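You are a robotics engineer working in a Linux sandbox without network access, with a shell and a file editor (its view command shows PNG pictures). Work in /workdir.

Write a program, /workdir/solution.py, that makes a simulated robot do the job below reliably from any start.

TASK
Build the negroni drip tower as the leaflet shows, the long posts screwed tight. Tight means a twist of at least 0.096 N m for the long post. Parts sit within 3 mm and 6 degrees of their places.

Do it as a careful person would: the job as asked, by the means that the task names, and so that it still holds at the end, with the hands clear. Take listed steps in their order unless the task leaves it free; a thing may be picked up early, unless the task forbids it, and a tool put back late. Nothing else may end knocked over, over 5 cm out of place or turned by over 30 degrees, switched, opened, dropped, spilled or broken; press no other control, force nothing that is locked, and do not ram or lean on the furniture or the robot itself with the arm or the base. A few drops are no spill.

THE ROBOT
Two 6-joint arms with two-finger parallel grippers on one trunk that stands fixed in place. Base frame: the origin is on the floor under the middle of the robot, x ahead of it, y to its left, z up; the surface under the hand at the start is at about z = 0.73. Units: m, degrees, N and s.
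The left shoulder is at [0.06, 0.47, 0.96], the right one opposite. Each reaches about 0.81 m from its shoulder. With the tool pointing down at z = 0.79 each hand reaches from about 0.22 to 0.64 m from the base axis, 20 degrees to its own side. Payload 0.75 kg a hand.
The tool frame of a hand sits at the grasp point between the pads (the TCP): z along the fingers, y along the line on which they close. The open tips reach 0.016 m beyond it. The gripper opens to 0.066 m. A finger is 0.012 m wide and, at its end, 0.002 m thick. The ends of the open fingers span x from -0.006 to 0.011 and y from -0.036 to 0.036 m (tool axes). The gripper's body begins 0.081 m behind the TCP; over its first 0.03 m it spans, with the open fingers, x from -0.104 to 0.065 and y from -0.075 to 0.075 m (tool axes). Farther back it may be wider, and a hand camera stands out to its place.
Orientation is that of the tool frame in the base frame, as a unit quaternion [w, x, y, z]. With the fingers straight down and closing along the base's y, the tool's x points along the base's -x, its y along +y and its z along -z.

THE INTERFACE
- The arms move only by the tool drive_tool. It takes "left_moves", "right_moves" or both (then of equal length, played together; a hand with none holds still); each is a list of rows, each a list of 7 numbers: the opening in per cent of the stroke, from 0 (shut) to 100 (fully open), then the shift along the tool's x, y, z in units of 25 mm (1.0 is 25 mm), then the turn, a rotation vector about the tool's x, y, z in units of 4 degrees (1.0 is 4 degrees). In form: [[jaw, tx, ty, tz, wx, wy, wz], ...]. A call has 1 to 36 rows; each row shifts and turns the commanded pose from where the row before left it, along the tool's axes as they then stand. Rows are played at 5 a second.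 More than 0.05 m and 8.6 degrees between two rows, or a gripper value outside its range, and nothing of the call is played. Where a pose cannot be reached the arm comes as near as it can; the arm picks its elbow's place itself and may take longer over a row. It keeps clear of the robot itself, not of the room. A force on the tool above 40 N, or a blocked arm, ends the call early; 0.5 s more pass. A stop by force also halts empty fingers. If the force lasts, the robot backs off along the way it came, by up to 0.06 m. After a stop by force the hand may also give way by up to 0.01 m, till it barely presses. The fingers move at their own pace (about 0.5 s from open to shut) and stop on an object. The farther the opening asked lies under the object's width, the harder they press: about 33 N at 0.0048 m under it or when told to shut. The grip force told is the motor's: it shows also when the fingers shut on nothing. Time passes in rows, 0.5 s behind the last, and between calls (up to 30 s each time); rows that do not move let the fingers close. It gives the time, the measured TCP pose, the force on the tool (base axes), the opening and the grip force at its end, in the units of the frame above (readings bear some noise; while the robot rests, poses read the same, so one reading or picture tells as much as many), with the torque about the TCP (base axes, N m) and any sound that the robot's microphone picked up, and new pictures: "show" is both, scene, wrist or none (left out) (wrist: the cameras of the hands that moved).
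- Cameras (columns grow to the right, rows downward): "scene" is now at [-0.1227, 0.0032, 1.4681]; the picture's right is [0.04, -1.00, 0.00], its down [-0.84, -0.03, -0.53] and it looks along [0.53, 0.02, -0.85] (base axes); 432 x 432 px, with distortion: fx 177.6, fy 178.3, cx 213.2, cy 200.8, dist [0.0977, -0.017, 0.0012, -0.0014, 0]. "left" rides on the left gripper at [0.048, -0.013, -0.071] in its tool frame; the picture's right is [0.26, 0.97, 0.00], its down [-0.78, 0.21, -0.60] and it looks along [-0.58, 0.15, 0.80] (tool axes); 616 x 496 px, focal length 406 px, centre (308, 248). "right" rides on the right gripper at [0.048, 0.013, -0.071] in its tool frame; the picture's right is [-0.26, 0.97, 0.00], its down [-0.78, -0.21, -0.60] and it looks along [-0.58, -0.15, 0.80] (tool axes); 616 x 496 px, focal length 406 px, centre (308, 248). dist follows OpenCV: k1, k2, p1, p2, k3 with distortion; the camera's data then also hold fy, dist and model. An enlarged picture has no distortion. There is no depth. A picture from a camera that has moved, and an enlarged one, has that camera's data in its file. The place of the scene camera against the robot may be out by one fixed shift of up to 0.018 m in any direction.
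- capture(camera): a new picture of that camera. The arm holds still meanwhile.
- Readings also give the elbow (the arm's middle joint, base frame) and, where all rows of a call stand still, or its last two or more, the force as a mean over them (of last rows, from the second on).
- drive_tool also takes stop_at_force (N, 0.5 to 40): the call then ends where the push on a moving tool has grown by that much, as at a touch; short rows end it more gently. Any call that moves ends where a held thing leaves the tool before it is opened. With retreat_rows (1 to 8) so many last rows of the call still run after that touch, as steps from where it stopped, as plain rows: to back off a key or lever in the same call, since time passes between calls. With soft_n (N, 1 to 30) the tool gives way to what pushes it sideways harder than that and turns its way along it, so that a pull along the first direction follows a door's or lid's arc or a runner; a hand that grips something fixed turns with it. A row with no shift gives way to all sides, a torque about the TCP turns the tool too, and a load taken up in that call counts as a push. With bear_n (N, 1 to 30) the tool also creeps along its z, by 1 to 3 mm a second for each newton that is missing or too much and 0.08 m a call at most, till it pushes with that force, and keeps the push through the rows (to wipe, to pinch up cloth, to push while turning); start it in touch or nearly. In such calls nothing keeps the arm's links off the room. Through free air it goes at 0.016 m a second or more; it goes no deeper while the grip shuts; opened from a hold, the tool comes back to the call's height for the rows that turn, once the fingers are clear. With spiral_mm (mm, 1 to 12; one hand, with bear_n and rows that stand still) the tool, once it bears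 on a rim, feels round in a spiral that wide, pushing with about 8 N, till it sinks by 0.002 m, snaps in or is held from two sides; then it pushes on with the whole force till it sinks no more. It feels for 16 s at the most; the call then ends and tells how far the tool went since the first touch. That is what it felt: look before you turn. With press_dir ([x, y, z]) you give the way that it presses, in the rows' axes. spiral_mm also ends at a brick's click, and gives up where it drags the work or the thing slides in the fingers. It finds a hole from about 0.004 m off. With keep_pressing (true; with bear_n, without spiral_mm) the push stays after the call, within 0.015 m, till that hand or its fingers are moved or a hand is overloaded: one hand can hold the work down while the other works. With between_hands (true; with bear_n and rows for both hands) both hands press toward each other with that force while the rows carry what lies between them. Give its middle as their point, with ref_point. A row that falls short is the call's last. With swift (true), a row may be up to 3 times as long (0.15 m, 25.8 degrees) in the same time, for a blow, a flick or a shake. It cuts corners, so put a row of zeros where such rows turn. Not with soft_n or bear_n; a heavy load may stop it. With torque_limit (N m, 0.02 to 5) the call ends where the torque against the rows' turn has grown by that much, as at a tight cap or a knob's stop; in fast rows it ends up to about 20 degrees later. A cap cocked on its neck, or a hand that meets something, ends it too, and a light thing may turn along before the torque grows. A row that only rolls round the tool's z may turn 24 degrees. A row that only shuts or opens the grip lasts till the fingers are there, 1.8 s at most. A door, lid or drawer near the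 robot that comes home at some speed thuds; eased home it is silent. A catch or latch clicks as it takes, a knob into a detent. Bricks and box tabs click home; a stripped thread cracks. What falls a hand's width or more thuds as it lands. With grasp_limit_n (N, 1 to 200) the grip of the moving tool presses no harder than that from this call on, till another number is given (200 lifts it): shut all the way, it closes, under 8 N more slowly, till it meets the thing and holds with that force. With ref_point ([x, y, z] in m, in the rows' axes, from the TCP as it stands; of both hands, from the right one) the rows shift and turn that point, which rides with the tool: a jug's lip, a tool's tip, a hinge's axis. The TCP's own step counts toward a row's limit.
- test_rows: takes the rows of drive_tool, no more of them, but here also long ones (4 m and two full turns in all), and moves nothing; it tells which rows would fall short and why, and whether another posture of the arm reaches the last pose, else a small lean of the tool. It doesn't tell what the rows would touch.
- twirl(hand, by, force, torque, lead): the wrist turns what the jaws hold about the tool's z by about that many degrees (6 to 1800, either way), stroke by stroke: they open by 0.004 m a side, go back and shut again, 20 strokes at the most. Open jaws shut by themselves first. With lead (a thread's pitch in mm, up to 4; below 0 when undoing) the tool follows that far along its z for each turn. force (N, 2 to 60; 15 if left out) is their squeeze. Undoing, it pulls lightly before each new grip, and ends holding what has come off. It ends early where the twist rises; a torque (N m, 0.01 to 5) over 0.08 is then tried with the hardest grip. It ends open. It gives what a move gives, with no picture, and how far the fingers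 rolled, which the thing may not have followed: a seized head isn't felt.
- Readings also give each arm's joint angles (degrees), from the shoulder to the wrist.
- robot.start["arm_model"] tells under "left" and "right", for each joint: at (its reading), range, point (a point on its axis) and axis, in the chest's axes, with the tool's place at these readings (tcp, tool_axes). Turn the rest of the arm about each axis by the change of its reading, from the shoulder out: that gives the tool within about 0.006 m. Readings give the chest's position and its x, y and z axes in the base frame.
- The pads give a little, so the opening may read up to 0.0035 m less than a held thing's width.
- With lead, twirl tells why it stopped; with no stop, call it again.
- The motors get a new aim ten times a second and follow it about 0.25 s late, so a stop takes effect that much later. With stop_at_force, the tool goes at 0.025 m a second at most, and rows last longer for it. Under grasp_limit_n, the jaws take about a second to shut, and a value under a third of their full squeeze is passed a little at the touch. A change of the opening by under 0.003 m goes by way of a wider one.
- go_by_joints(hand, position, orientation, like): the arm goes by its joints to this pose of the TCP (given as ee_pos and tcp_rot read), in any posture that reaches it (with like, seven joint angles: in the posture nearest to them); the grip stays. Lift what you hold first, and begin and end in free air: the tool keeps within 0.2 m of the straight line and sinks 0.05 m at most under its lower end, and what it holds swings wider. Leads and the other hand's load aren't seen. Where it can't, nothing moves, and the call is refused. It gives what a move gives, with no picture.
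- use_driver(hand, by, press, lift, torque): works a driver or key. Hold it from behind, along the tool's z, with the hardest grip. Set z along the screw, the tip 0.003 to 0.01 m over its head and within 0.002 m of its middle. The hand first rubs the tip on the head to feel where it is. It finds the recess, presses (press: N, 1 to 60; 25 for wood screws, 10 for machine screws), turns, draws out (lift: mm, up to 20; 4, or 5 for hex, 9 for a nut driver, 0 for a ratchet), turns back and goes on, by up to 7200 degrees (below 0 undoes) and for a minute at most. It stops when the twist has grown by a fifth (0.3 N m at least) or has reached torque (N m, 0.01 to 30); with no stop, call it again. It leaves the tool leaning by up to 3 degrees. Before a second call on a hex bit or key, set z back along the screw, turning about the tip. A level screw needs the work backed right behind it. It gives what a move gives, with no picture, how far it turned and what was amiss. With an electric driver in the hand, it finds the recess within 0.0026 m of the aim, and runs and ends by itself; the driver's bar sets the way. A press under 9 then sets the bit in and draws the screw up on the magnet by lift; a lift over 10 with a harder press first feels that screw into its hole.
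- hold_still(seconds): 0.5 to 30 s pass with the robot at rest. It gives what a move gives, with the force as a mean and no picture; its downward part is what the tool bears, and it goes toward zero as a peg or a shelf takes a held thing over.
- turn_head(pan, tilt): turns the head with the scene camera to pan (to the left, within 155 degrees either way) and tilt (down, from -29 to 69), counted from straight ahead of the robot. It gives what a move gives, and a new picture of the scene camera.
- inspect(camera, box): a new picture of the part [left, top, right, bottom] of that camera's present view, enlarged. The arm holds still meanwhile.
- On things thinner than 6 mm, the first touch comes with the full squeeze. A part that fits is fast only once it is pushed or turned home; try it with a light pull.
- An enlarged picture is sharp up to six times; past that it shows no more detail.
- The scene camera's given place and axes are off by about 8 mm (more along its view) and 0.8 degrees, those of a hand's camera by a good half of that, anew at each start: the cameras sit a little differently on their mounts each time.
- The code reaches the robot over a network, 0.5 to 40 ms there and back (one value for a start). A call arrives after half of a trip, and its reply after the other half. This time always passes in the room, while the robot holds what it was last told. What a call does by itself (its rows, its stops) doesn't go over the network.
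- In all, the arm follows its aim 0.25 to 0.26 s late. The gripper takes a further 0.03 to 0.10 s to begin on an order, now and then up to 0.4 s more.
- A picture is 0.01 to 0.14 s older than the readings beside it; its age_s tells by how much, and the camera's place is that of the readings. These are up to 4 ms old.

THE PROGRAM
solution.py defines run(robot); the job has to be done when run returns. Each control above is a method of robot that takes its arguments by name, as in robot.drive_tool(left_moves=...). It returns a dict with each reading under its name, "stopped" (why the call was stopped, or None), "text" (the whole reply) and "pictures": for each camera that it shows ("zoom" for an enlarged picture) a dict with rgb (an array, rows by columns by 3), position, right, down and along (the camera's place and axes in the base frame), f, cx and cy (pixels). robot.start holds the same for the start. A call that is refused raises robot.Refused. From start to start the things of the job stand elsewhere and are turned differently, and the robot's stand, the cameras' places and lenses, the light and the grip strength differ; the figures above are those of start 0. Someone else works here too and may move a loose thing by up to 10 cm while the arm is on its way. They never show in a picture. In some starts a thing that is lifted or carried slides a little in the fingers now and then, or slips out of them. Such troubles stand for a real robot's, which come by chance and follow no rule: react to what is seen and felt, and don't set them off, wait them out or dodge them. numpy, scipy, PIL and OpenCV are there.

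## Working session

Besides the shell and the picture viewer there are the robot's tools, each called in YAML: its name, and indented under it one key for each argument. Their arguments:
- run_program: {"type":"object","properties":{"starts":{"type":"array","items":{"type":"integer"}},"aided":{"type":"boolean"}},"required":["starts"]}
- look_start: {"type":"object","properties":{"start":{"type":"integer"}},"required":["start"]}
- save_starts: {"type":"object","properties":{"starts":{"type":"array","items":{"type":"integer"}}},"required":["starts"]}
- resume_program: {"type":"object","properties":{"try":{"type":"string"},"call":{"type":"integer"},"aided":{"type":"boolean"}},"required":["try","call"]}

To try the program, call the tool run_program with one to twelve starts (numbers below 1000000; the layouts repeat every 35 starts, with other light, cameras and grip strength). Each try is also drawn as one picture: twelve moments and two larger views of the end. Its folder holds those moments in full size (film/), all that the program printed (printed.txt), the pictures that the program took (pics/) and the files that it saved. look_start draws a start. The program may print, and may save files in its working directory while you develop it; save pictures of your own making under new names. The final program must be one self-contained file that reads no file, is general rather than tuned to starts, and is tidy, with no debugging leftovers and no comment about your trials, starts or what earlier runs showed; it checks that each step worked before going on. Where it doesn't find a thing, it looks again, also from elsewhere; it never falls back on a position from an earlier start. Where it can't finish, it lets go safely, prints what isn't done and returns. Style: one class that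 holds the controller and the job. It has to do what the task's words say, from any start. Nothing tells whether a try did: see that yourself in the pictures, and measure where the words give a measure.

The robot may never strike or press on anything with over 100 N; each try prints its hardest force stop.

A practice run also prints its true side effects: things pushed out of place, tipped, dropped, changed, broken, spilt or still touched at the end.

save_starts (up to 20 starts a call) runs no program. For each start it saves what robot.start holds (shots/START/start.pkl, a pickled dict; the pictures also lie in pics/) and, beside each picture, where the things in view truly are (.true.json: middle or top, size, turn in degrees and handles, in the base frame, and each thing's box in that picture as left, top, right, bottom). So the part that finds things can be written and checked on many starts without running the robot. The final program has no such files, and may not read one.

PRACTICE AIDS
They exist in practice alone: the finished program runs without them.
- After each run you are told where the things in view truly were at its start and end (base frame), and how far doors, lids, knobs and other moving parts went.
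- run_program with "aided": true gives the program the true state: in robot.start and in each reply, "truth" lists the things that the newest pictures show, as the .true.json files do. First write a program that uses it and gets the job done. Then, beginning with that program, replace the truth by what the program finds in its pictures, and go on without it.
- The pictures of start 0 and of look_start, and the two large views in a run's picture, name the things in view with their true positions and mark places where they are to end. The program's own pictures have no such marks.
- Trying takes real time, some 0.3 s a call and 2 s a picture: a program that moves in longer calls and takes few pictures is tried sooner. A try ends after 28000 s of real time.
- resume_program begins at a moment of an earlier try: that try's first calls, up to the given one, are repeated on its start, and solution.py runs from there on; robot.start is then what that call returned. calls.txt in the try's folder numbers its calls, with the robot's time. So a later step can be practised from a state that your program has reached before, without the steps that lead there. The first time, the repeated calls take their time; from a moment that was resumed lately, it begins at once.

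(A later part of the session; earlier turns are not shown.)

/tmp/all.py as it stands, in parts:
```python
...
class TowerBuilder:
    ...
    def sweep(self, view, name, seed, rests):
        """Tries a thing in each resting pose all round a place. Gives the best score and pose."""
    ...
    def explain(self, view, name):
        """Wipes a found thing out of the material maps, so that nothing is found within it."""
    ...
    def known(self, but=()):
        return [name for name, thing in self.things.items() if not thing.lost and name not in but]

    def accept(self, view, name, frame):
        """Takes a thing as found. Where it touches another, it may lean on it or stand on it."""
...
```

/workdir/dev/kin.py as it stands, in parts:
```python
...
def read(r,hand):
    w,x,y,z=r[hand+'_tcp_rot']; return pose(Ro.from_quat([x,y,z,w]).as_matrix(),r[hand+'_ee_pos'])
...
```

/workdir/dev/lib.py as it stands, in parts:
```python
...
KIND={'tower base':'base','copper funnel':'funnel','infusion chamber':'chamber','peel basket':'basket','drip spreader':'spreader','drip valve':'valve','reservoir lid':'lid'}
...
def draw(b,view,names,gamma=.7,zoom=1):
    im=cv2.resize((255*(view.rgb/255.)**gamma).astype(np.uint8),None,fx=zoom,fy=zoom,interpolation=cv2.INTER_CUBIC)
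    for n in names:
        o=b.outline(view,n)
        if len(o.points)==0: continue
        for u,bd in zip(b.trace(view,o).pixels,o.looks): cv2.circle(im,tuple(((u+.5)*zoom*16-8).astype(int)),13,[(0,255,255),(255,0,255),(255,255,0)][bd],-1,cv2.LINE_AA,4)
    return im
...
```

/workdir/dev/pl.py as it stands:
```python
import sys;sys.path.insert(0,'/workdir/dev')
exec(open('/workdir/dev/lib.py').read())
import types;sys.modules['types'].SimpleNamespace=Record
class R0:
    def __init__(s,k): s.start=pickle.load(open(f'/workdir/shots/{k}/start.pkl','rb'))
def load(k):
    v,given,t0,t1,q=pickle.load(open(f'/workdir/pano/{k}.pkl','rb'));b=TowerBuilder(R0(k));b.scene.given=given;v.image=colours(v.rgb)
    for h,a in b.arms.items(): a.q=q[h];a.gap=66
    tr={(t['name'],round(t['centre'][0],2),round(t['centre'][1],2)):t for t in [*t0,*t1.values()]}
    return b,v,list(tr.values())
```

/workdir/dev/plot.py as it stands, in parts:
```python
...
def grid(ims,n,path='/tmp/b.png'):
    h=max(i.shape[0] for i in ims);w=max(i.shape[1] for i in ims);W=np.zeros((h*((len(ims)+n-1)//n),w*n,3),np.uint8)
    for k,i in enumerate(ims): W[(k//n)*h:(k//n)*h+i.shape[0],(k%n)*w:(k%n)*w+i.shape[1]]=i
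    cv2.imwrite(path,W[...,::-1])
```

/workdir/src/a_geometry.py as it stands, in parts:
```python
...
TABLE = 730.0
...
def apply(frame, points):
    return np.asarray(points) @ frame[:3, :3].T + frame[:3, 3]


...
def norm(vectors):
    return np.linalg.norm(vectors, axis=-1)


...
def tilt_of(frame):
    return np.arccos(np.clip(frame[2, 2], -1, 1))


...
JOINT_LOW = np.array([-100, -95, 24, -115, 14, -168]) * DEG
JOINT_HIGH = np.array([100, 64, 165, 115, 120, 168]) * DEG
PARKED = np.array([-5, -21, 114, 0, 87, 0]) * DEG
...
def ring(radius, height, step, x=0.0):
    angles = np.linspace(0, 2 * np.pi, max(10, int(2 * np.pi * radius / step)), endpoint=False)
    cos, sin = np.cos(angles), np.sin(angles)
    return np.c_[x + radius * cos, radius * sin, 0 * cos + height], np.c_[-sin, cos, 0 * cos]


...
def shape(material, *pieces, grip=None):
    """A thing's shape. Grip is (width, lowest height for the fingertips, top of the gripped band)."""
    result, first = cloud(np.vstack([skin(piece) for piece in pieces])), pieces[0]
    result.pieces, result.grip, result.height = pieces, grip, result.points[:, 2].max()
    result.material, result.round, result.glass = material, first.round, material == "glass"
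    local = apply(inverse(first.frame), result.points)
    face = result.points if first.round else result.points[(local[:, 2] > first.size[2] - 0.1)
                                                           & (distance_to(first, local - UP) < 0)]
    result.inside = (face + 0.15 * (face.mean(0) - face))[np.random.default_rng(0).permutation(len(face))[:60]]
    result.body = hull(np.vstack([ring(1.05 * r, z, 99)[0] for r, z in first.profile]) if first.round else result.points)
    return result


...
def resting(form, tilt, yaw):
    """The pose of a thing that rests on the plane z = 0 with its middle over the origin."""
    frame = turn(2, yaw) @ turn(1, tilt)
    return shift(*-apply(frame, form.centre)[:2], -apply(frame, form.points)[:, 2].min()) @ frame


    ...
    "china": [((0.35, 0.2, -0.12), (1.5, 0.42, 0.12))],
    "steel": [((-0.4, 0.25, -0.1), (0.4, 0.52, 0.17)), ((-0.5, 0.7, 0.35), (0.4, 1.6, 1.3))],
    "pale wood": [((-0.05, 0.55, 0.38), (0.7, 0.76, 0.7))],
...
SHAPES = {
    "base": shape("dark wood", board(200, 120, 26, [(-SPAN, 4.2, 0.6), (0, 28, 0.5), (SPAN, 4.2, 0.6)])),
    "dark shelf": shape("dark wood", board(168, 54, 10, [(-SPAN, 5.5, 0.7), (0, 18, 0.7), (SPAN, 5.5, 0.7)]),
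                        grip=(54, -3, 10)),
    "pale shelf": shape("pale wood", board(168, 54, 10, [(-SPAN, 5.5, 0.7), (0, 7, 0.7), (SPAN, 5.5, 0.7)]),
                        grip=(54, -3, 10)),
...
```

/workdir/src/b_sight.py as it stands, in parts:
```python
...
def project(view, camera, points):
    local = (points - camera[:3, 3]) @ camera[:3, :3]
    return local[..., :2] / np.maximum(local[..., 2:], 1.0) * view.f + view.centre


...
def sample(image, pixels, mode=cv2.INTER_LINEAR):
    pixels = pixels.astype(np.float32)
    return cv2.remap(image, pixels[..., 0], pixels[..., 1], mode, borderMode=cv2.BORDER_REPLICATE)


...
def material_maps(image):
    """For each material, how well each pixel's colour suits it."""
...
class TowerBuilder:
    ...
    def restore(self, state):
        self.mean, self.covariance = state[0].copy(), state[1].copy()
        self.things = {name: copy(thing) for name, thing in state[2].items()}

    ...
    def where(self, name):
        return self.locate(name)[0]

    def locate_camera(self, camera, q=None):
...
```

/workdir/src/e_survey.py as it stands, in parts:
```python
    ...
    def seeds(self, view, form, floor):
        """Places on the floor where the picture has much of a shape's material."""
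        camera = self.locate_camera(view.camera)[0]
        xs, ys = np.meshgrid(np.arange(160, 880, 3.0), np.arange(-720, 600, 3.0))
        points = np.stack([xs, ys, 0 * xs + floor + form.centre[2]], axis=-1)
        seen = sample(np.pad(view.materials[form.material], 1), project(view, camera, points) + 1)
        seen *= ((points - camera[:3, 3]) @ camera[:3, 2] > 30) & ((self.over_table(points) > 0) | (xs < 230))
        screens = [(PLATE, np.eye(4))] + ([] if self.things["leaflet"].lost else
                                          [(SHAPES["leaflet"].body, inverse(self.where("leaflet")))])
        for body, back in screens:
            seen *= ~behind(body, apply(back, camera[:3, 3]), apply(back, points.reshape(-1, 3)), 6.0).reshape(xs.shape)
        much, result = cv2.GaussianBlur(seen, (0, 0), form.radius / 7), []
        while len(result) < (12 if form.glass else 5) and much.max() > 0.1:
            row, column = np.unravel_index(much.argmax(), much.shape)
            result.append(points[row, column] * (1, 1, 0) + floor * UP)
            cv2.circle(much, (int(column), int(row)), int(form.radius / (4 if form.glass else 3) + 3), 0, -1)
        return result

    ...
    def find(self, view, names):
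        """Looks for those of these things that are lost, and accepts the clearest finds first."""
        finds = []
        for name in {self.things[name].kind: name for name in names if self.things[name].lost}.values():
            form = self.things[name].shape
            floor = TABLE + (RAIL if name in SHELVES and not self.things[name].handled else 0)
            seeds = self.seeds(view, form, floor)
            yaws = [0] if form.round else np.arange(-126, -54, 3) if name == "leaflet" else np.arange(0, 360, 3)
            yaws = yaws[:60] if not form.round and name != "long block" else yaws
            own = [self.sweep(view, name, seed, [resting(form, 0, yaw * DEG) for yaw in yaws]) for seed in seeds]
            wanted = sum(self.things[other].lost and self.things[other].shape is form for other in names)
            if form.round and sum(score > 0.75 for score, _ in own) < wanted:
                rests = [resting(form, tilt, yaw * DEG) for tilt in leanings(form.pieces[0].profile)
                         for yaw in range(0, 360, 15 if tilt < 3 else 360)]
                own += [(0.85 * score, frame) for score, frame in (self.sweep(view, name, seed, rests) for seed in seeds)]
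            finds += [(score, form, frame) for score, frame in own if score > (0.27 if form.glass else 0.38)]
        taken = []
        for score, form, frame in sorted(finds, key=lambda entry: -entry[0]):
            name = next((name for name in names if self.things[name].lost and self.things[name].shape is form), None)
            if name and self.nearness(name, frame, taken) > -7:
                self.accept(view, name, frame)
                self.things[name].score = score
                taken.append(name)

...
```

View /workdir/start0/pics/000_scene.png

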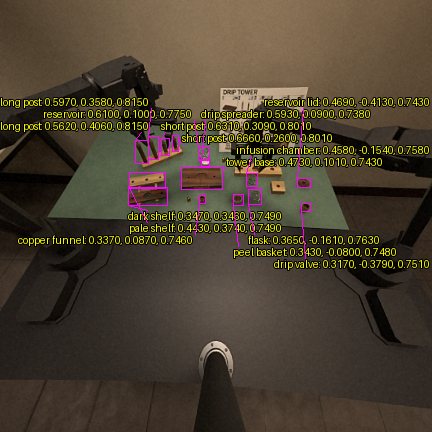

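```bash
cd /workdir && ls runs pano pics shots/0 shots/0/pics; cat dev/lib.py dev/plot.py dev/x7.py dev/x6.py dev/x5.py dev/x4.py
```

```text
pano:
0.pkl
0.png
1.pkl
1.png
10.pkl
10.png
11.pkl
11.png
12.pkl
12.png
13.pkl
13.png
14.pkl
14.png
15.pkl
15.png
16.pkl
16.png
17.pkl
17.png
18.pkl
18.png
19.pkl
19.png
2.pkl
2.png
3.pkl
3.png
4.pkl
4.png
5.pkl
5.png
6.pkl
6.png
7.pkl
7.png
8.pkl
8.png
9.pkl
9.png
f0.pkl
f1.pkl
f10.pkl
f11.pkl
f12.pkl
f13.pkl
f14.pkl
f15.pkl
f16.pkl
f17.pkl
f18.pkl
f19.pkl
f2.pkl
f3.pkl
f4.pkl
f5.pkl
f6.pkl
f7.pkl
f8.pkl
f9.pkl

pics:

runs:
002_start1
003_start0
004_start0
005_start0
005_start5
006_start0
007_start0
008_start0
009_start0
010_start0
011_start0
012_start0
013_start0
014_start0
015_start1
015_start3
016_start0
016_start10
016_start2
016_start4
016_start5
016_start6
016_start7
016_start8
016_start9
017_start11
017_start12
017_start13
017_start14
017_start15
017_start16
017_start17
017_start18
017_start19
018_start9

shots/0:
pics
start.pkl

shots/0/pics:
000_left.json
000_left.png
000_left.true.json
000_right.json
000_right.png
000_right.true.json
000_scene.json
000_scene.png
000_scene.true.json
import glob,pickle,sys,time,json
for _f in sorted(glob.glob('/workdir/src/[a-z]_*.py')): pass
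exec(compile(''.join(open(f).read() for f in sorted(glob.glob('/workdir/src/[a-y]_*.py'))),'/tmp/all.py','exec'))
open('/tmp/all.py','w').write(''.join(open(f).read() for f in sorted(glob.glob('/workdir/src/[a-y]_*.py'))))
from plot import grid,plot
np.set_printoptions(precision=2,suppress=True,linewidth=220)
KIND={'tower base':'base','copper funnel':'funnel','infusion chamber':'chamber','peel basket':'basket','drip spreader':'spreader','drip valve':'valve','reservoir lid':'lid'}
def truthposes(truth):
    out={};n={}
    for t in truth:
        k=KIND.get(t['name'],t['name'])
        if k not in SHAPES: continue
        name=k
        if k in('long post','short post','finial'): n[k]=n.get(k,0)+1;name=f'{k} {n[k]}'
        T=shift(t['centre'][0]*1e3,t['centre'][1]*1e3,t['foot_top_z'][0]*1e3)@turn(2,t['yaw']*DEG)
        if k=='valve': T=T@turn(2,-np.pi/2)@shift(-5.5)
        out[name]=T
    return out
def draw(b,view,names,gamma=.7,zoom=1):
    im=cv2.resize((255*(view.rgb/255.)**gamma).astype(np.uint8),None,fx=zoom,fy=zoom,interpolation=cv2.INTER_CUBIC)
    for n in names:
        o=b.outline(view,n)
        if len(o.points)==0: continue
        for u,bd in zip(b.trace(view,o).pixels,o.looks): cv2.circle(im,tuple(((u+.5)*zoom*16-8).astype(int)),13,[(0,255,255),(255,0,255),(255,255,0)][bd],-1,cv2.LINE_AA,4)
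    return im
def calstr(b):
    return '\n'.join(f"{h} off {b.mean[a.offsets]/DEG} stand {b.mean[a.stand]} mount {b.mean[a.mount[:3]]/DEG} {b.mean[a.mount[3:]]}" for h,a in b.arms.items())+f"\nscene {b.mean[b.scene.mount[:3]]/DEG} {b.mean[b.scene.mount[3:]]}"
import cv2,numpy as np
COL=[(200,0,0),(0,140,0),(0,0,220),(200,120,0),(160,0,160),(0,150,150)]
def plot(series,w=320,h=240,title=''):
    im=np.full((h,w,3),255,np.uint8);X=np.concatenate([s[0] for s in series]);Y=np.concatenate([s[1] for s in series])
    x0,x1,y0,y1=X.min(),X.max()+1e-9,Y.min(),Y.max()+1e-9
    f=lambda x,y:(int(40+(x-x0)/(x1-x0)*(w-50)),int(h-18-(y-y0)/(y1-y0)*(h-36)))
    if y0<0<y1: cv2.line(im,f(x0,0),f(x1,0),(200,200,200))
    for k,(x,y) in enumerate(series):
        P=[f(a,b) for a,b in zip(x,y)]
        for a,b in zip(P,P[1:]): cv2.line(im,a,b,COL[k%6],1,cv2.LINE_AA)
        for a in P: cv2.circle(im,a,1,COL[k%6],-1)
    for t,p in(('%.2f'%y1,(0,22)),('%.2f'%y0,(0,h-18)),('%.2f'%x0,(40,h-3)),('%.2f'%x1,(w-45,h-3)),(title,(60,12))): cv2.putText(im,t,p,0,.4,(0,0,0),1,cv2.LINE_AA)
    return im
def grid(ims,n,path='/tmp/b.png'):
    h=max(i.shape[0] for i in ims);w=max(i.shape[1] for i in ims);W=np.zeros((h*((len(ims)+n-1)//n),w*n,3),np.uint8)
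    for k,i in enumerate(ims): W[(k//n)*h:(k//n)*h+i.shape[0],(k%n)*w:(k%n)*w+i.shape[1]]=i
    cv2.imwrite(path,W[...,::-1])
def run(robot):
    b=Dev(Spy(robot))
    v=b.panorama();cv2.imwrite('pano.png',v.rgb[...,::-1]);v.image=None
    pickle.dump((v,b.scene.given,robot.start.get('truth'),b.robot.truth,{h:a.q for h,a in b.arms.items()}),open('pano.pkl','wb'))
def spot(x,y): return Record(parent=None,depth=0,frames=[shift(x,y,TABLE)@turn(2,a*15*DEG) for a in range(24)])
def run(robot):
    b=Dev(Spy(robot));reload(b,'013*/st/*end*');b.take(robot.start)
    try:
        for name,x,z,d in STEPS[2:7]:
            F=b.grasp_of(name);F[2,3]=z;b.put(name,F,[.3*DEG,.3*DEG,.5*DEG,.5,.5,.3],'base')
        for xy in (470,-70),(560,-60),(420,-170),(560,180):
            p=b.plan_move('reservoir',b.where('reservoir'),spot(*xy));say(xy,p and p.cost)
            if p: break
        b.move('reservoir',spot(*xy))
        for name,x,z,d in STEPS[7:]:
            b.move(name,b.goal_on_tower(name,x,z,d));say('RESTS',name,ps(b.grasp_of(name)))
        for h in SIDE: b.park(h)
    except Exception: say(traceback.format_exc());print(traceback.format_exc()[-600:])
    snapshot(b,'end');photo(b,'end',b.where('base')[:3,3]+(0,0,150),45)
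def spot(x,y): return Record(parent=None,depth=0,frames=[shift(x,y,TABLE)@turn(2,a*15*DEG) for a in range(24)])
def run(robot):
    b=Dev(Spy(robot));reload(b,'012*/st/*end*');b.take(robot.start);arm=b.arms['left']
    try:
        b.drive('left',[arm.command],grasp_limit_n=200)
        b.put('long post 1',shift(-SPAN,0,14),[.1*DEG,.1*DEG,0,.15,.15,.15],'base');b.slide('left',b.where('left')@shift(z=-BACK),free=False)
        for name,x,z,d in STEPS[1:]:
            if name=='spreader': b.move('reservoir',spot(470,-70))
            b.move(name,b.goal_on_tower(name,x,z,d));say('RESTS',name,ps(b.grasp_of(name)))
            if 'long' in name: b.screw_in(name,x)
        for h in SIDE: b.park(h)
    except Exception: say(traceback.format_exc());print(traceback.format_exc()[-600:])
    snapshot(b,'end');photo(b,'end',b.where('base')[:3,3]+(0,0,150),45)
def run(robot):
    b=Dev(Spy(robot));reload(b,'011*/st/*free*');b.robot.n=153;b.take(robot.start);hand='left';arm=b.arms[hand];name='long post 1';b.lose_command(hand)
    def tq(): return np.array(b.robot.last['left_torque'])@arm.read[:3,2]
    def roll(a,step=23.5,**k):
        n=int(abs(a)/step)+1;b.drive(hand,[arm.command@turn(2,a*DEG*(i+1)/n) for i in range(n)]+[arm.command@turn(2,a*DEG)],**k)
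        say('roll %.0f q5 %.1f lag %.2f tq %.3f'%(a,arm.q[5]/DEG,rotation_between(arm.read,arm.command)@arm.read[:3,2]/DEG,tq()),'F',arm.force,'gap %.1f sq %.1f'%(arm.gap,arm.squeeze),ps(b.where(hand)),b.robot.last['time_s'])
    def look():
        b.doubt(name,[.5*DEG,.5*DEG,0,.3,.3,2],pivot=(-SPAN,0,20));b.doubt('base',[0,0,2*DEG,1,1,0]);v=b.hand_view(hand);b.observe(v,['base',name]);say('  post',ps(b.where(name)),'base',ps(b.where('base')))
    try:
        for k,f in enumerate((6,6,6,6,6,6,6,10,15,25)):
            b.set_jaw(hand,36);roll(arm.q[5]/DEG-150);look()
            T=b.where(hand);tool=pose(nudge([*np.cross(T[:3,2],-UP),0,0,0])[:3,:3]@T[:3,:3],apply(b.where('base'),(-SPAN,0,14+113)));b.settle(hand,tool,tolerance=.8)
            arm.jaw=0;b.drive(hand,[arm.command]*3,grasp_limit_n=f)
            if k<7:
                for i in range(3): roll(100)
            else:
                for i in range(8): roll(1 if i<5 else 3)
        b.set_jaw(hand,36);look()
    except Exception: say(traceback.format_exc());print(traceback.format_exc()[-600:])
    snapshot(b,'end')
```

```bash
cd /workdir && OMP_NUM_THREADS=1 python3 dev/s2.py 4 & cd /workdir && OMP_NUM_THREADS=1 python3 dev/s2.py 1; wait; ls runs/014_start0 runs/014_start0/st | head -80; python3 -c "
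import cv2;print(cv2.imread('/tmp/f4.png').shape)"
```

```text
1 17s LOST ['leaflet', 'spreader'] BAD ['valve:6mm t0/0', 'reservoir:27mm t91/90', 'lid:366mm t145/0'] low {'flask': 0.36, 'reservoir': 0.45}
4 19s LOST [] BAD ['basket:262mm t87/0', 'valve:5mm t0/0'] low {'leaflet': 0.46, 'flask': 0.46, 'chamber': 0.47}
runs/014_start0:
calls.txt
end.png
film
film.png
log.txt
ov
pics
printed.txt
solution.py
st

runs/014_start0/st:
0492_move.pkl
0492_pick.pkl
0504_hover.pkl
0513_move.pkl
0513_pick.pkl
0522_hover.pkl
0535_move.pkl
0535_pick.pkl
0544_hover.pkl
0585_move.pkl
0585_pick.pkl
0592_hover.pkl
0616_move.pkl
0616_pick.pkl
0624_hover.pkl
0637_end.pkl
0637_move.pkl
(627, 1665, 3)
```

View /tmp/f4.png

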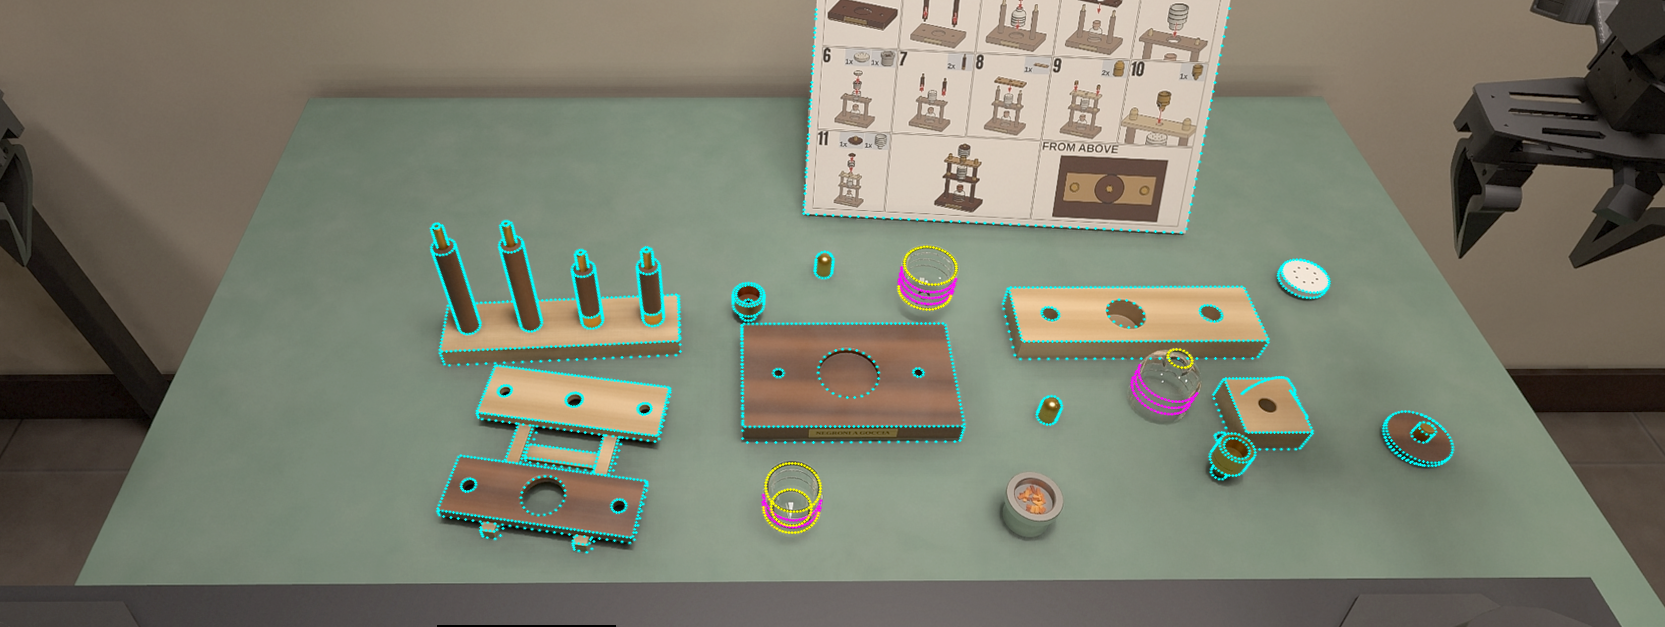

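```bash
cd /workdir && cat > dev/s3.py <<'EOF'
exec(open('/workdir/dev/pl.py').read())
name=sys.argv[1];ims=[]
for k in map(int,sys.argv[2:]):
    b,v,tr=load(k);st,to=pickle.load(open(f'/workdir/pano/f{k}.pkl','rb'))
    for n,t in st[2].items(): t.shape=SHAPES[t.kind]
    b.restore(st);b.table_outline=v,to;v.materials=material_maps(v.image);b.things[name].lost=True
    for n in b.known():
        if n!='shelf rest': b.explain(v,n)
    t=[x for x in tr if KIND.get(x['name'],x['name'])==b.things[name].kind][0];c=1e3*np.array(t['centre']);form=b.things[name].shape
    seeds=b.seeds(v,form,TABLE);res=[(b.sweep(v,name,s,[resting(form,0,0)]),s) for s in seeds]
    print(k,c,t['tilt'],[(round(float(r[0][0]),2),int(norm((r[1]-c)[:2]))) for r in res])
    (sc,fr),_=min(res,key=lambda r:norm((r[1]-c)[:2]))
    u=project(v,b.locate_camera('scene')[0],c).astype(int);cr=np.s_[max(u[1]-60,0):u[1]+60,u[0]-60:u[0]+60]
    Z=lambda im:cv2.resize(im[cr],None,fx=3,fy=3,interpolation=cv2.INTER_CUBIC)
    ims.append(Z((255*(v.rgb/255.)**.7).astype(np.uint8)))
    if fr is not None:
        b.accept(v,name,fr);im=draw(b,v,[name],zoom=3);ims.append(im[3*max(u[1]-60,0):3*(u[1]+60),3*(u[0]-60):3*(u[0]+60)])
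    else: ims.append(ims[-1]*0)
grid(ims,4)
EOF
OMP_NUM_THREADS=1 python3 dev/s3.py basket 4 6 8 10 12 17
```

```text
4 [ 283. -244.  748.] 0 [(0.21, 275), (0.31, 249), (0.17, 713), (0.06, 735), (0.06, 759)]
6 [ 403. -365.  748.] 0 [(0.38, 266), (0.19, 119), (0.56, 15), (0.18, 233), (0.19, 809)]
8 [649.  62. 748.] 0 [(0.39, 301), (0.22, 440), (0.23, 339), (0.18, 385), (0.21, 270)]
10 [ 413. -478.  748.] 0 [(0.21, 86), (0.18, 169), (0.14, 193), (0.22, 760), (0.52, 18)]
12 [454. 135. 748.] 0 [(0.35, 422), (0.22, 522), (0.51, 17), (0.21, 504), (0.18, 451)]
17 [610.  37. 748.] 0 [(0.2, 407), (0.43, 36), (0.16, 334), (0.19, 292), (0.17, 357)]
```

View /tmp/b.png

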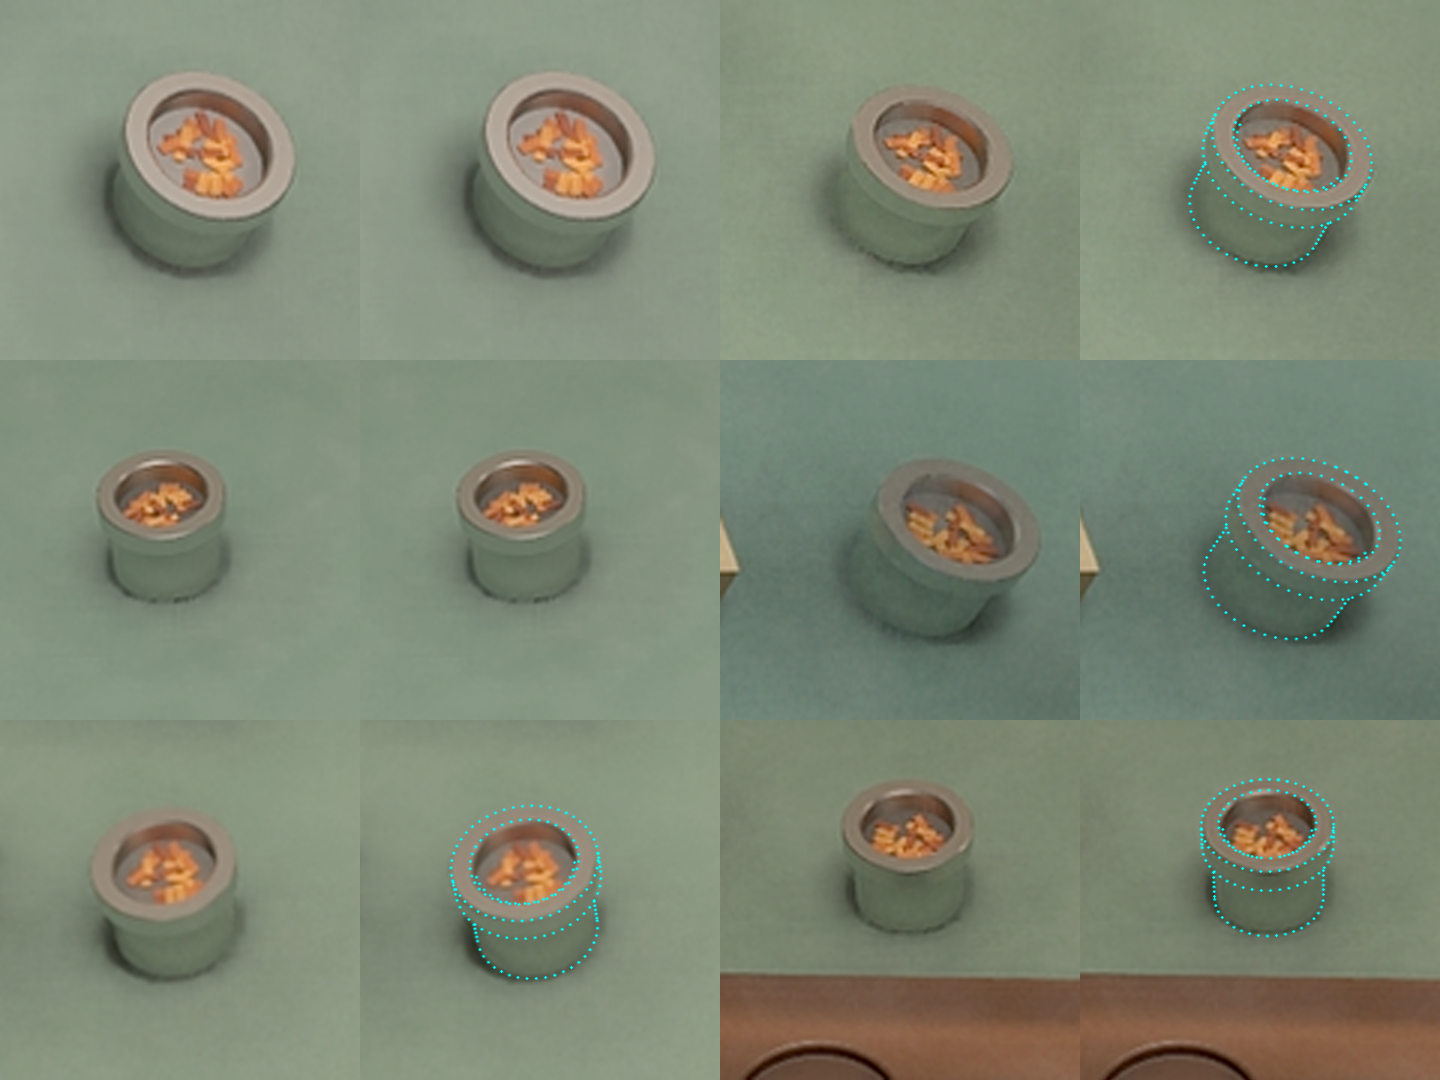

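```bash
cd /workdir && cat > dev/s4.py <<'EOF'
exec(open('/workdir/dev/pl.py').read())
for k in range(20):
    b,v,tr=load(k);st,to=pickle.load(open(f'/workdir/pano/f{k}.pkl','rb'))
    for n,t in st[2].items(): t.shape=SHAPES[t.kind]
    b.restore(st);image=v.image
    pixels = image[::4, ::4, :3].reshape(-1, 3)
    pixels = pixels[pixels[:, 0] > np.percentile(pixels[:, 0], 90) - 1.0]
    greenest = np.median(pixels[pixels[:, 1] <= np.percentile(pixels[:, 1], 15)], axis=0)
    colour = image[..., :3] - np.median(pixels[norm((pixels - greenest)[:, 1:]) < 0.12], axis=0)
    if tilt_of(b.where('basket'))>.2: continue
    cam=b.locate_camera('scene')[0];F=b.where('basket')
    r=sample(colour,project(v,cam,apply(F,ring(20.5,37,3)[0]))[None])[0];p=sample(colour,project(v,cam,apply(F,np.vstack([ring(r,30,2)[0] for r in (2,4,6,8)])))[None])[0]
    print(k,np.percentile(r,10,axis=0),np.percentile(r,90,axis=0),np.percentile(p,25,axis=0),np.percentile(p,75,axis=0))
EOF
OMP_NUM_THREADS=1 python3 dev/s4.py
```

```text
0 [0.3  0.36 0.05] [0.36 0.39 0.06] [-0.05  0.97  0.6 ] [0.14 1.26 1.  ]
1 [0.34 0.35 0.03] [0.41 0.37 0.05] [-0.07  0.9   0.53] [0.19 1.25 0.94]
2 [0.24 0.34 0.02] [0.31 0.37 0.04] [-0.07  0.89  0.55] [0.12 1.19 0.93]
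3 [0.19 0.35 0.03] [0.26 0.37 0.04] [-0.08  0.97  0.64] [0.13 1.22 0.94]
5 [0.33 0.36 0.01] [0.41 0.38 0.04] [-0.03  0.82  0.46] [0.22 1.18 0.9 ]
7 [-0.01  0.42  0.11] [0.03 0.46 0.13] [-0.29  1.04  0.74] [-0.04  1.27  0.98]
9 [0.35 0.36 0.03] [0.43 0.38 0.05] [-0.03  0.97  0.53] [0.16 1.25 0.97]
11 [0.26 0.39 0.06] [0.31 0.4  0.08] [-0.03  0.99  0.63] [0.16 1.23 0.96]
13 [-0.05  0.42  0.12] [0.04 0.46 0.16] [-0.26  1.    0.69] [-0.    1.28  0.96]
14 [0.21 0.4  0.06] [0.28 0.42 0.09] [-0.05  1.01  0.55] [0.11 1.21 1.  ]
15 [0.25 0.39 0.07] [0.3  0.41 0.08] [-0.05  0.96  0.6 ] [0.15 1.27 0.97]
16 [0.27 0.39 0.05] [0.34 0.4  0.07] [-0.    0.94  0.56] [0.14 1.23 0.94]
18 [0.15 0.4  0.09] [0.2  0.43 0.09] [-0.11  1.02  0.71] [0.09 1.25 1.  ]
19 [0.33 0.34 0.04] [0.38 0.39 0.05] [-0.05  0.96  0.64] [0.16 1.23 0.93]
```

```bash
cd /workdir && for d in runs/017_* runs/013* runs/014*; do echo $d $(stat -c '%y' $d/solution.py $d/log.txt $d/calls.txt $d/film.png | cut -c12-19) $(wc -l < $d/calls.txt); done; nproc; free -g | head -2; tail -3 runs/013*/calls.txt | cut -c1-200; grep -v "^  go\|^  see\|^check_grip\|check_grip False\|^hover\|^release\|^lower\|^plan_move" runs/013*/log.txt | head -70
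```

```text
runs/017_start11 18:34:44 18:34:51 00:00:00 00:00:00 15
runs/017_start12 18:34:25 18:34:33 00:00:00 00:00:00 17
runs/017_start13 18:34:43 18:34:50 00:00:00 00:00:00 16
runs/017_start14 18:34:44 18:34:52 00:00:00 00:00:00 16
runs/017_start15 18:34:25 18:34:32 00:00:00 00:00:00 15
runs/017_start16 18:34:44 18:34:51 00:00:00 00:00:00 16
runs/017_start17 18:34:25 18:34:33 00:00:00 00:00:00 16
runs/017_start18 18:34:57 18:35:06 00:00:00 00:00:00 16
runs/017_start19 18:34:25 18:34:32 00:00:00 00:00:00 15
runs/013_start0 18:15:06 18:19:59 00:00:00 00:00:00 494
runs/014_start0 18:22:36 18:29:23 00:00:00 00:00:00 641
2
               total        used        free      shared  buff/cache   available
Mem:               3           0           3           0           0           3
492 950.2 s drive_tool
493 950.7 s capture
494 950.7 s inspect
move['long post 2'] call 282 t=551.8
 plan (np.float64(0.2), 'left', 10) 0.1s
pick['long post 2', 'left'] call 282 t=551.8
 =lower 0.2217236680098722
RESTS long post 2 [65.6 -0.1 20.0 y45 t0.2]
screw_in['long post 2', 66.0] call 308 t=594.9
twist 0 6.069168446290625 0.0 19.7
twist 1 6.137746528395446 0.0 18.6
twist 2 5.101065984357717 0.0 17.2
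twist 3 4.374919605263937 0.0 19.7
twist 4 3.347696751949936 0.0 19.5
twist 5 2.450676404631107 0.00895272114091292 17.0
twist 6 1.0157749287119717 0.15485225970450484 18.7
move['flask'] call 369 t=707.0
 plan (np.float64(9.0), 'right', 40) 0.3s
pick['flask', 'right'] call 369 t=707.0
 =check_grip True
 =lower -0.633760111059587
RESTS flask [-0.4 0.1 20.3 y135 t0.2]
move['funnel'] call 389 t=747.2
 plan (np.float64(3.1), 'right', 10) 0.2s
pick['funnel', 'right'] call 389 t=747.2
 =lower -1.1267312314669198
RESTS funnel [-1.0 0.3 70.5 y-75 t0.2]
move['dark shelf'] call 412 t=793.3
 plan (np.float64(1.0), 'left', 0) 0.0s
pick['dark shelf', 'left'] call 412 t=793.3
 =lower -1.5304487218904796
RESTS dark shelf [-0.5 -0.2 139.4 y0 t0.8]
move['chamber'] call 439 t=849.0
 plan (np.float64(1.0), 'right', 20) 0.1s
pick['chamber', 'right'] call 439 t=849.0
 =lower -0.3325864172463753
RESTS chamber [-0.0 0.1 130.0 y75 t0.0]
move['basket'] call 465 t=902.3
 plan (np.float64(2.6), 'right', 20) 0.1s
pick['basket', 'right'] call 465 t=902.3
 =check_grip True
 =lower -2.489922373820832
RESTS basket [0.7 -0.6 159.6 y15 t0.2]
move['reservoir'] call 492 t=950.2
 plan None 0.2s
Traceback (most recent call last):
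  File "solution.py", line 1276, in run
    if name=='spreader': b.move('reservoir',spot(470,-70))
                         ~~~~~~^^^^^^^^^^^^^^^^^^^^^^^^^^^
  File "solution.py", line 1254, in g
    try: r=f(s,*a,**k)
           ~^^^^^^^^^^
  File "solution.py", line 1151, in move
    self.pick(name, plan.hand, plan.grasp)
                    ^^^^^^^^^
AttributeError: 'NoneType' object has no attribute 'hand'
```

```bash
cd /workdir && python3 - <<'EOF'
import pickle,numpy as np
for k in range(20):
    v=pickle.load(open(f'pano/{k}.pkl','rb'));tr={(t['name'],round(t['centre'][0],2),round(t['centre'][1],2)):t for t in [*v[2],*v[3].values()]}
    out=[]
    for t in tr.values():
        c=1e3*np.array(t['centre']);d=[np.hypot(c[0]-60,c[1]-s) for s in (470,-470)]
        if t['name']=='tower base': s=f"{k} base {c[:2].round()} yaw {t['yaw']} d {np.round(d)}"
        elif min(d)>640: out.append(f"{t['name'].split()[-1]}:{min(d):.0f}")
    print(s,out)
st=pickle.load(open('shots/0/start.pkl','rb'));print([(j['at'],j['range']) for j in st['arm_model']['left']['joints']] if 'joints' in st['arm_model']['left'] else st['arm_model']['left'])
EOF
```

```text
0 base [473. 101.] yaw -85.0 d [554. 705.] ['post:641', 'finial:716', 'spreader:655', 'reservoir:663']
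1 base [469.  70.] yaw -89.0 d [572. 677.] ['post:646', 'chamber:660', 'reservoir:645']
2 base [ 460. -105.] yaw -82.0 d [700. 542.] ['finial:713']
3 base [518.  64.] yaw 31.0 d [612. 704.] []
4 base [ 420. -100.] yaw -90.0 d [674. 516.] ['funnel:648']
5 base [475.  49.] yaw -89.0 d [591. 665.] ['post:657', 'post:686']
6 base [532. 113.] yaw -89.0 d [592. 750.] ['post:665', 'post:691', 'flask:681', 'reservoir:742']
7 base [546. 128.] yaw 178.0 d [594. 771.] ['finial:658']
8 base [362.  69.] yaw 117.0 d [502. 618.] ['post:653', 'post:685', 'basket:717']
9 base [383.   5.] yaw -82.0 d [566. 574.] []
10 base [484. -21.] yaw -87.0 d [649. 618.] ['post:654', 'funnel:695']
11 base [527.  58.] yaw 56.0 d [623. 705.] []
12 base [520. -79.] yaw -175.0 d [716. 604.] []
13 base [519.  80.] yaw 7.0 d [602. 716.] ['post:651', 'post:692']
14 base [344. 125.] yaw -179.0 d [447. 659.] ['funnel:667']
15 base [386.  28.] yaw -94.0 d [549. 595.] ['flask:715']
16 base [503.  31.] yaw -24.0 d [624. 669.] ['post:663', 'post:709']
17 base [486.  64.] yaw -91.0 d [588. 683.] ['post:661', 'basket:700']
18 base [625.  85.] yaw 0.0 d [684. 792.] []
19 base [516. -22.] yaw 148.0 d [671. 639.] ['post:644', 'post:648', 'post:655']
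{'at': [40.21, 5.71, 0.0, 82.86, 0.01, 92.33, 40.02], 'range': [[-175.0, 175.0], [-104.0, 70.0], [0.0, 0.0], [2.0, 178.0], [-175.0, 175.0], [-105.0, 126.0], [-175.0, 175.0]], 'point': [[0.06, 0.47, -0.048], [0.06, 0.47, 0.0], [0.06, 0.47, 0.0], [0.128, 0.4125, 0.2926], [0.2807, 0.2834, 0.2976], [0.3571, 0.2189, 0.3001], [0.3558, 0.2199, 0.1953]], 'axis': [[0.0, 0.0, -1.0], [0.6456, 0.7637, 0.0], [0.0, 0.0, 0.0], [0.6456, 0.7637, 0.0], [-0.7635, 0.6454, -0.025], [0.6456, 0.7637, -0.0002], [0.0122, -0.0101, 0.9999]], 'slides': [False, False, False, False, False, False, False], 'tcp': [0.3547, 0.2209, 0.1004], 'tool_axes': [[-0.9999, 0.0024, 0.0114], [0.0025, 0.9999, 0.01], [-0.0114, 0.0101, -0.9999]]}
```

```bash
cd /workdir && python3 - <<'EOF'
import json,pickle
print(json.load(open('shots/0/pics/000_scene.true.json')) if 0 else '')
v=pickle.load(open('pano/1.pkl','rb'))
for t in v[2]: print(t)
EOF
```

```text
{'name': 'tower base', 'centre': [0.469, 0.07, 0.743], 'size': [0.2, 0.12, 0.026], 'yaw': -89.0, 'tilt': 0, 'foot_top_z': [0.73, 0.756]}
{'name': 'short post', 'centre': [0.641, 0.263, 0.801], 'size': [0.021, 0.021, 0.098], 'yaw': -84.0, 'tilt': 0, 'foot_top_z': [0.752, 0.85]}
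{'name': 'short post', 'centre': [0.648, 0.203, 0.801], 'size': [0.021, 0.021, 0.098], 'yaw': -84.0, 'tilt': 0, 'foot_top_z': [0.752, 0.85]}
{'name': 'finial', 'centre': [0.474, -0.091, 0.743], 'size': [0.018, 0.018, 0.026], 'yaw': -33.0, 'tilt': 0, 'foot_top_z': [0.73, 0.756]}
{'name': 'dark shelf', 'centre': [0.348, 0.29, 0.749], 'size': [0.168, 0.054, 0.01], 'yaw': -50.0, 'tilt': 0, 'foot_top_z': [0.744, 0.754]}
{'name': 'pale shelf', 'centre': [0.425, 0.353, 0.749], 'size': [0.168, 0.054, 0.01], 'yaw': -50.0, 'tilt': 0, 'foot_top_z': [0.744, 0.754]}
{'name': 'flask', 'centre': [0.38, -0.108, 0.763], 'size': [0.054, 0.054, 0.066], 'yaw': 161.0, 'tilt': 0, 'foot_top_z': [0.73, 0.796]}
{'name': 'copper funnel', 'centre': [0.425, -0.424, 0.746], 'size': [0.031, 0.031, 0.032], 'yaw': -11.0, 'tilt': 0, 'foot_top_z': [0.73, 0.762]}
{'name': 'infusion chamber', 'centre': [0.609, 0.104, 0.758], 'size': [0.048, 0.048, 0.057], 'yaw': 32.0, 'tilt': 0, 'foot_top_z': [0.73, 0.787]}
{'name': 'peel basket', 'centre': [0.327, -0.021, 0.748], 'size': [0.047, 0.047, 0.037], 'yaw': -109.0, 'tilt': 0, 'foot_top_z': [0.73, 0.767]}
{'name': 'drip spreader', 'centre': [0.304, -0.176, 0.737], 'size': [0.047, 0.047, 0.015], 'yaw': -89.0, 'tilt': 0, 'foot_top_z': [0.73, 0.745]}
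{'name': 'drip valve', 'centre': [0.293, -0.093, 0.751], 'size': [0.029, 0.04, 0.043], 'yaw': 163.0, 'tilt': 0, 'foot_top_z': [0.73, 0.773]}
{'name': 'reservoir', 'centre': [0.627, -0.163, 0.757], 'size': [0.054, 0.054, 0.061], 'yaw': 102.0, 'tilt': 90, 'foot_top_z': [0.719, 0.795]}
{'name': 'reservoir lid', 'centre': [0.337, -0.286, 0.743], 'size': [0.055, 0.055, 0.026], 'yaw': 135.0, 'tilt': 0, 'foot_top_z': [0.73, 0.756]}
{'name': 'long post', 'centre': [0.628, 0.382, 0.815], 'size': [0.021, 0.021, 0.15], 'yaw': 96.0, 'tilt': 0, 'foot_top_z': [0.74, 0.89]}
{'name': 'long post', 'centre': [0.635, 0.323, 0.815], 'size': [0.021, 0.021, 0.15], 'yaw': 96.0, 'tilt': 0, 'foot_top_z': [0.74, 0.89]}
```

```bash
cd /workdir && ls runs/014_start0/pics | head -8; ls runs/014_start0/pics | wc -l; ls runs/014_start0/ov | head -3; du -sh runs/014_start0/*; df -h /workdir | tail -1; ls runs/017_start11/pics | head -5
```

```text
548_zoom.json
548_zoom.png
553_left.json
553_left.png
561_left.json
561_left.png
564_left.json
564_left.png
70
0497.jpg
0505.jpg
0507.jpg
16K	runs/014_start0/calls.txt
272K	runs/014_start0/end.png
1.6M	runs/014_start0/film
776K	runs/014_start0/film.png
24K	runs/014_start0/log.txt
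3.3M	runs/014_start0/ov
16M	runs/014_start0/pics
4.0K	runs/014_start0/printed.txt
68K	runs/014_start0/solution.py
4.5M	runs/014_start0/st
/dev/vda        252G  2.2G   79G   3% /
000_left.json
000_left.png
000_right.json
000_right.png
000_scene.json
```

```bash
cd /workdir && cp -r src /tmp/src_v2 && python3 - <<'EOF'
import re
def sub(f,a,b,n=1):
    s=open(f).read();assert s.count(a)>=1,(f,a);open(f,'w').write(s.replace(a,b) if n==0 else s.replace(a,b,n))
g='src/a_geometry.py'
sub(g,'''"steel": [((-0.4, 0.25, -0.1), (0.4, 0.52, 0.17)), ((-0.5, 0.7, 0.35), (0.4, 1.6, 1.3))],''','''"steel": [((-0.25, 0.3, -0.05), (0.55, 0.5, 0.18)), ((-0.35, 0.92, 0.55), (0.4, 1.5, 1.2))],''')
sub(g,'''    result.inside = (face''','''    face = face[face[:, 2] > result.height - 1] * [[[1, 1, 1]], [[0.4, 0.4, 1]]] if material == "steel" else face
    face = face.reshape(-1, 3)
    result.inside = (face''')
sub(g,'JOINT_HIGH = np.array([100, 64,','JOINT_HIGH = np.array([100, 68,')
e='src/e_survey.py'
sub(e,'0 * xs + floor + form.centre[2]]','0 * xs + floor + form.inside[:, 2].mean()]')
sub(e,'''                own += [(0.85 * score, frame) for score, frame in (self.sweep(view, name, seed, rests) for seed in seeds)]
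            finds += [(score, form, frame) for score, frame in own if score > (0.27 if form.glass else 0.38)]
''','''                own += [self.sweep(view, name, seed, rests) for seed in seeds]
            finds += [(score * (1 if tilt_of(frame) < 0.1 else 0.85 if name in TIPPY else 0.55), form, frame)
                      for score, frame in own if score > (0.27 if form.glass else 0.38)]
''')
open(g,'a').write('TIPPY = ("reservoir", "valve", "funnel")\n')
EOF
(OMP_NUM_THREADS=1 python3 dev/s2.py 0 2 4 6 8 10 12 14 16 18 > /tmp/a.txt &  OMP_NUM_THREADS=1 python3 dev/s2.py 1 3 5 7 9 11 13 15 17 19 > /tmp/b.txt; wait); cat /tmp/a.txt /tmp/b.txt | sort -n
```

```text
0 17s LOST ['leaflet', 'spreader'] BAD ['basket:653mm t80/0', 'valve:5mm t0/0', 'reservoir:16mm t0/0', 'lid:321mm t0/0'] low {'flask': 0.39, 'basket': 0.35, 'lid': 0.42}
1 20s LOST ['leaflet', 'spreader'] BAD ['basket:471mm t81/0', 'valve:6mm t0/0', 'reservoir:27mm t91/90', 'lid:464mm t0/0'] low {'flask': 0.34, 'basket': 0.34, 'reservoir': 0.43, 'lid': 0.39}
2 19s LOST ['leaflet', 'spreader'] BAD ['basket:574mm t81/0', 'valve:5mm t0/0', 'reservoir:14mm t0/0', 'lid:471mm t0/0'] low {'flask': 0.42, 'basket': 0.3, 'lid': 0.39}
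3 20s LOST ['leaflet', 'spreader'] BAD ['basket:772mm t82/0', 'valve:4mm t0/0', 'reservoir:7mm t4/4', 'lid:383mm t0/0'] low {'flask': 0.31, 'basket': 0.38, 'lid': 0.41}
4 23s LOST ['basket'] BAD ['short post 1:19mm t0/0', 'short post 1:65mm t0/0', 'valve:5mm t0/0', 'long post 1:58mm t0/0', 'long post 1:9mm t0/0'] low {'leaflet': 0.48, 'long post 2': 0.39, 'flask': 0.4, 'chamber': 0.44}
5 19s LOST ['leaflet', 'spreader'] BAD ['basket:620mm t77/0', 'valve:5mm t0/0'] low {'flask': 0.32, 'chamber': 0.49, 'basket': 0.33}
6 22s LOST [] BAD ['basket:459mm t0/0'] low {'leaflet': 0.42, 'basket': 0.43}
7 18s LOST ['leaflet', 'spreader'] BAD ['basket:511mm t82/0', 'valve:4mm t0/0', 'lid:451mm t0/0'] low {'flask': 0.31, 'basket': 0.46, 'lid': 0.44}
8 22s LOST [] BAD ['basket:518mm t78/0', 'valve:5mm t0/0', 'reservoir:14mm t90/90'] low {'leaflet': 0.42, 'flask': 0.4, 'basket': 0.32, 'reservoir': 0.32}
9 21s LOST [] BAD ['finial 1:39mm t0/0', 'basket:578mm t83/0', 'valve:23mm t15/61'] low {'flask': 0.42, 'basket': 0.23, 'valve': 0.4, 'reservoir': 0.42}
10 22s LOST [] BAD ['chamber:5mm t1/0', 'basket:297mm t81/0', 'valve:4mm t0/0'] low {'leaflet': 0.42, 'flask': 0.33, 'basket': 0.34}
11 18s LOST ['leaflet', 'flask', 'spreader'] BAD ['basket:362mm t83/0', 'valve:4mm t0/0', 'reservoir:5mm t4/4', 'lid:476mm t0/0'] low {'chamber': 0.48, 'basket': 0.36, 'lid': 0.43}
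12 20s LOST [] BAD ['basket:556mm t81/0', 'valve:6mm t0/0'] low {'leaflet': 0.39, 'flask': 0.34, 'basket': 0.31}
13 19s LOST [] BAD ['basket:308mm t81/0', 'valve:6mm t0/0'] low {'leaflet': 0.45, 'flask': 0.38, 'basket': 0.32}
14 19s LOST ['leaflet', 'spreader'] BAD ['basket:575mm t80/0', 'reservoir:22mm t90/90'] low {'flask': 0.39, 'basket': 0.36, 'reservoir': 0.3}
15 18s LOST ['basket'] BAD ['valve:5mm t0/0', 'reservoir:9mm t53/53'] low {'reservoir': 0.31}
16 19s LOST ['basket'] BAD ['valve:7mm t0/0', 'reservoir:6mm t54/54'] low {'leaflet': 0.46, 'flask': 0.4, 'reservoir': 0.43}
17 17s LOST ['leaflet', 'flask', 'spreader'] BAD ['chamber:4mm t2/0', 'basket:383mm t80/0', 'valve:4mm t0/0', 'lid:201mm t146/0'] low {'basket': 0.34, 'lid': 0.35}
18 18s LOST ['leaflet', 'spreader'] BAD ['basket:292mm t83/0', 'valve:5mm t0/0', 'lid:411mm t0/0'] low {'basket': 0.34, 'lid': 0.42}
19 19s LOST [] BAD ['basket:511mm t77/0', 'valve:5mm t0/0', 'reservoir:25mm t90/90'] low {'leaflet': 0.38, 'flask': 0.41, 'basket': 0.29}
```

```bash
cd /workdir && cat > dev/s5.py <<'EOF'
exec(open('/workdir/dev/pl.py').read())
m=sys.argv[1];ims=[]
for k in map(int,sys.argv[2:]):
    b,v,tr=load(k);M=material_maps(v.image);ims.append(cv2.resize(np.clip(v.rgb*.6+M[m][...,None]*(0,0,255),0,255).astype(np.uint8),None,fx=.7,fy=.7,interpolation=cv2.INTER_AREA))
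grid(ims,1)
print(SHAPES['basket'].inside[:10],SHAPES['leaflet'].inside.mean(0),SHAPES['leaflet'].centre)
EOF
python3 dev/s5.py steel 0 6
```

```text
[[  5.39  19.41  36.55]
 [ 13.04 -15.35  36.55]
 [-16.9   10.17  36.98]
 [ -4.41  -5.33  36.98]
 [  4.92  -3.35  36.98]
 [ -4.36  -4.05  36.98]
 [  6.7    1.72  36.98]
 [ -1.3    7.95  36.55]
 [ -6.86  -0.87  36.98]
 [ -4.43  -6.53  36.98]] [ -8.49  61.21 114.03] [  0.    73.27 130.9 ]
```

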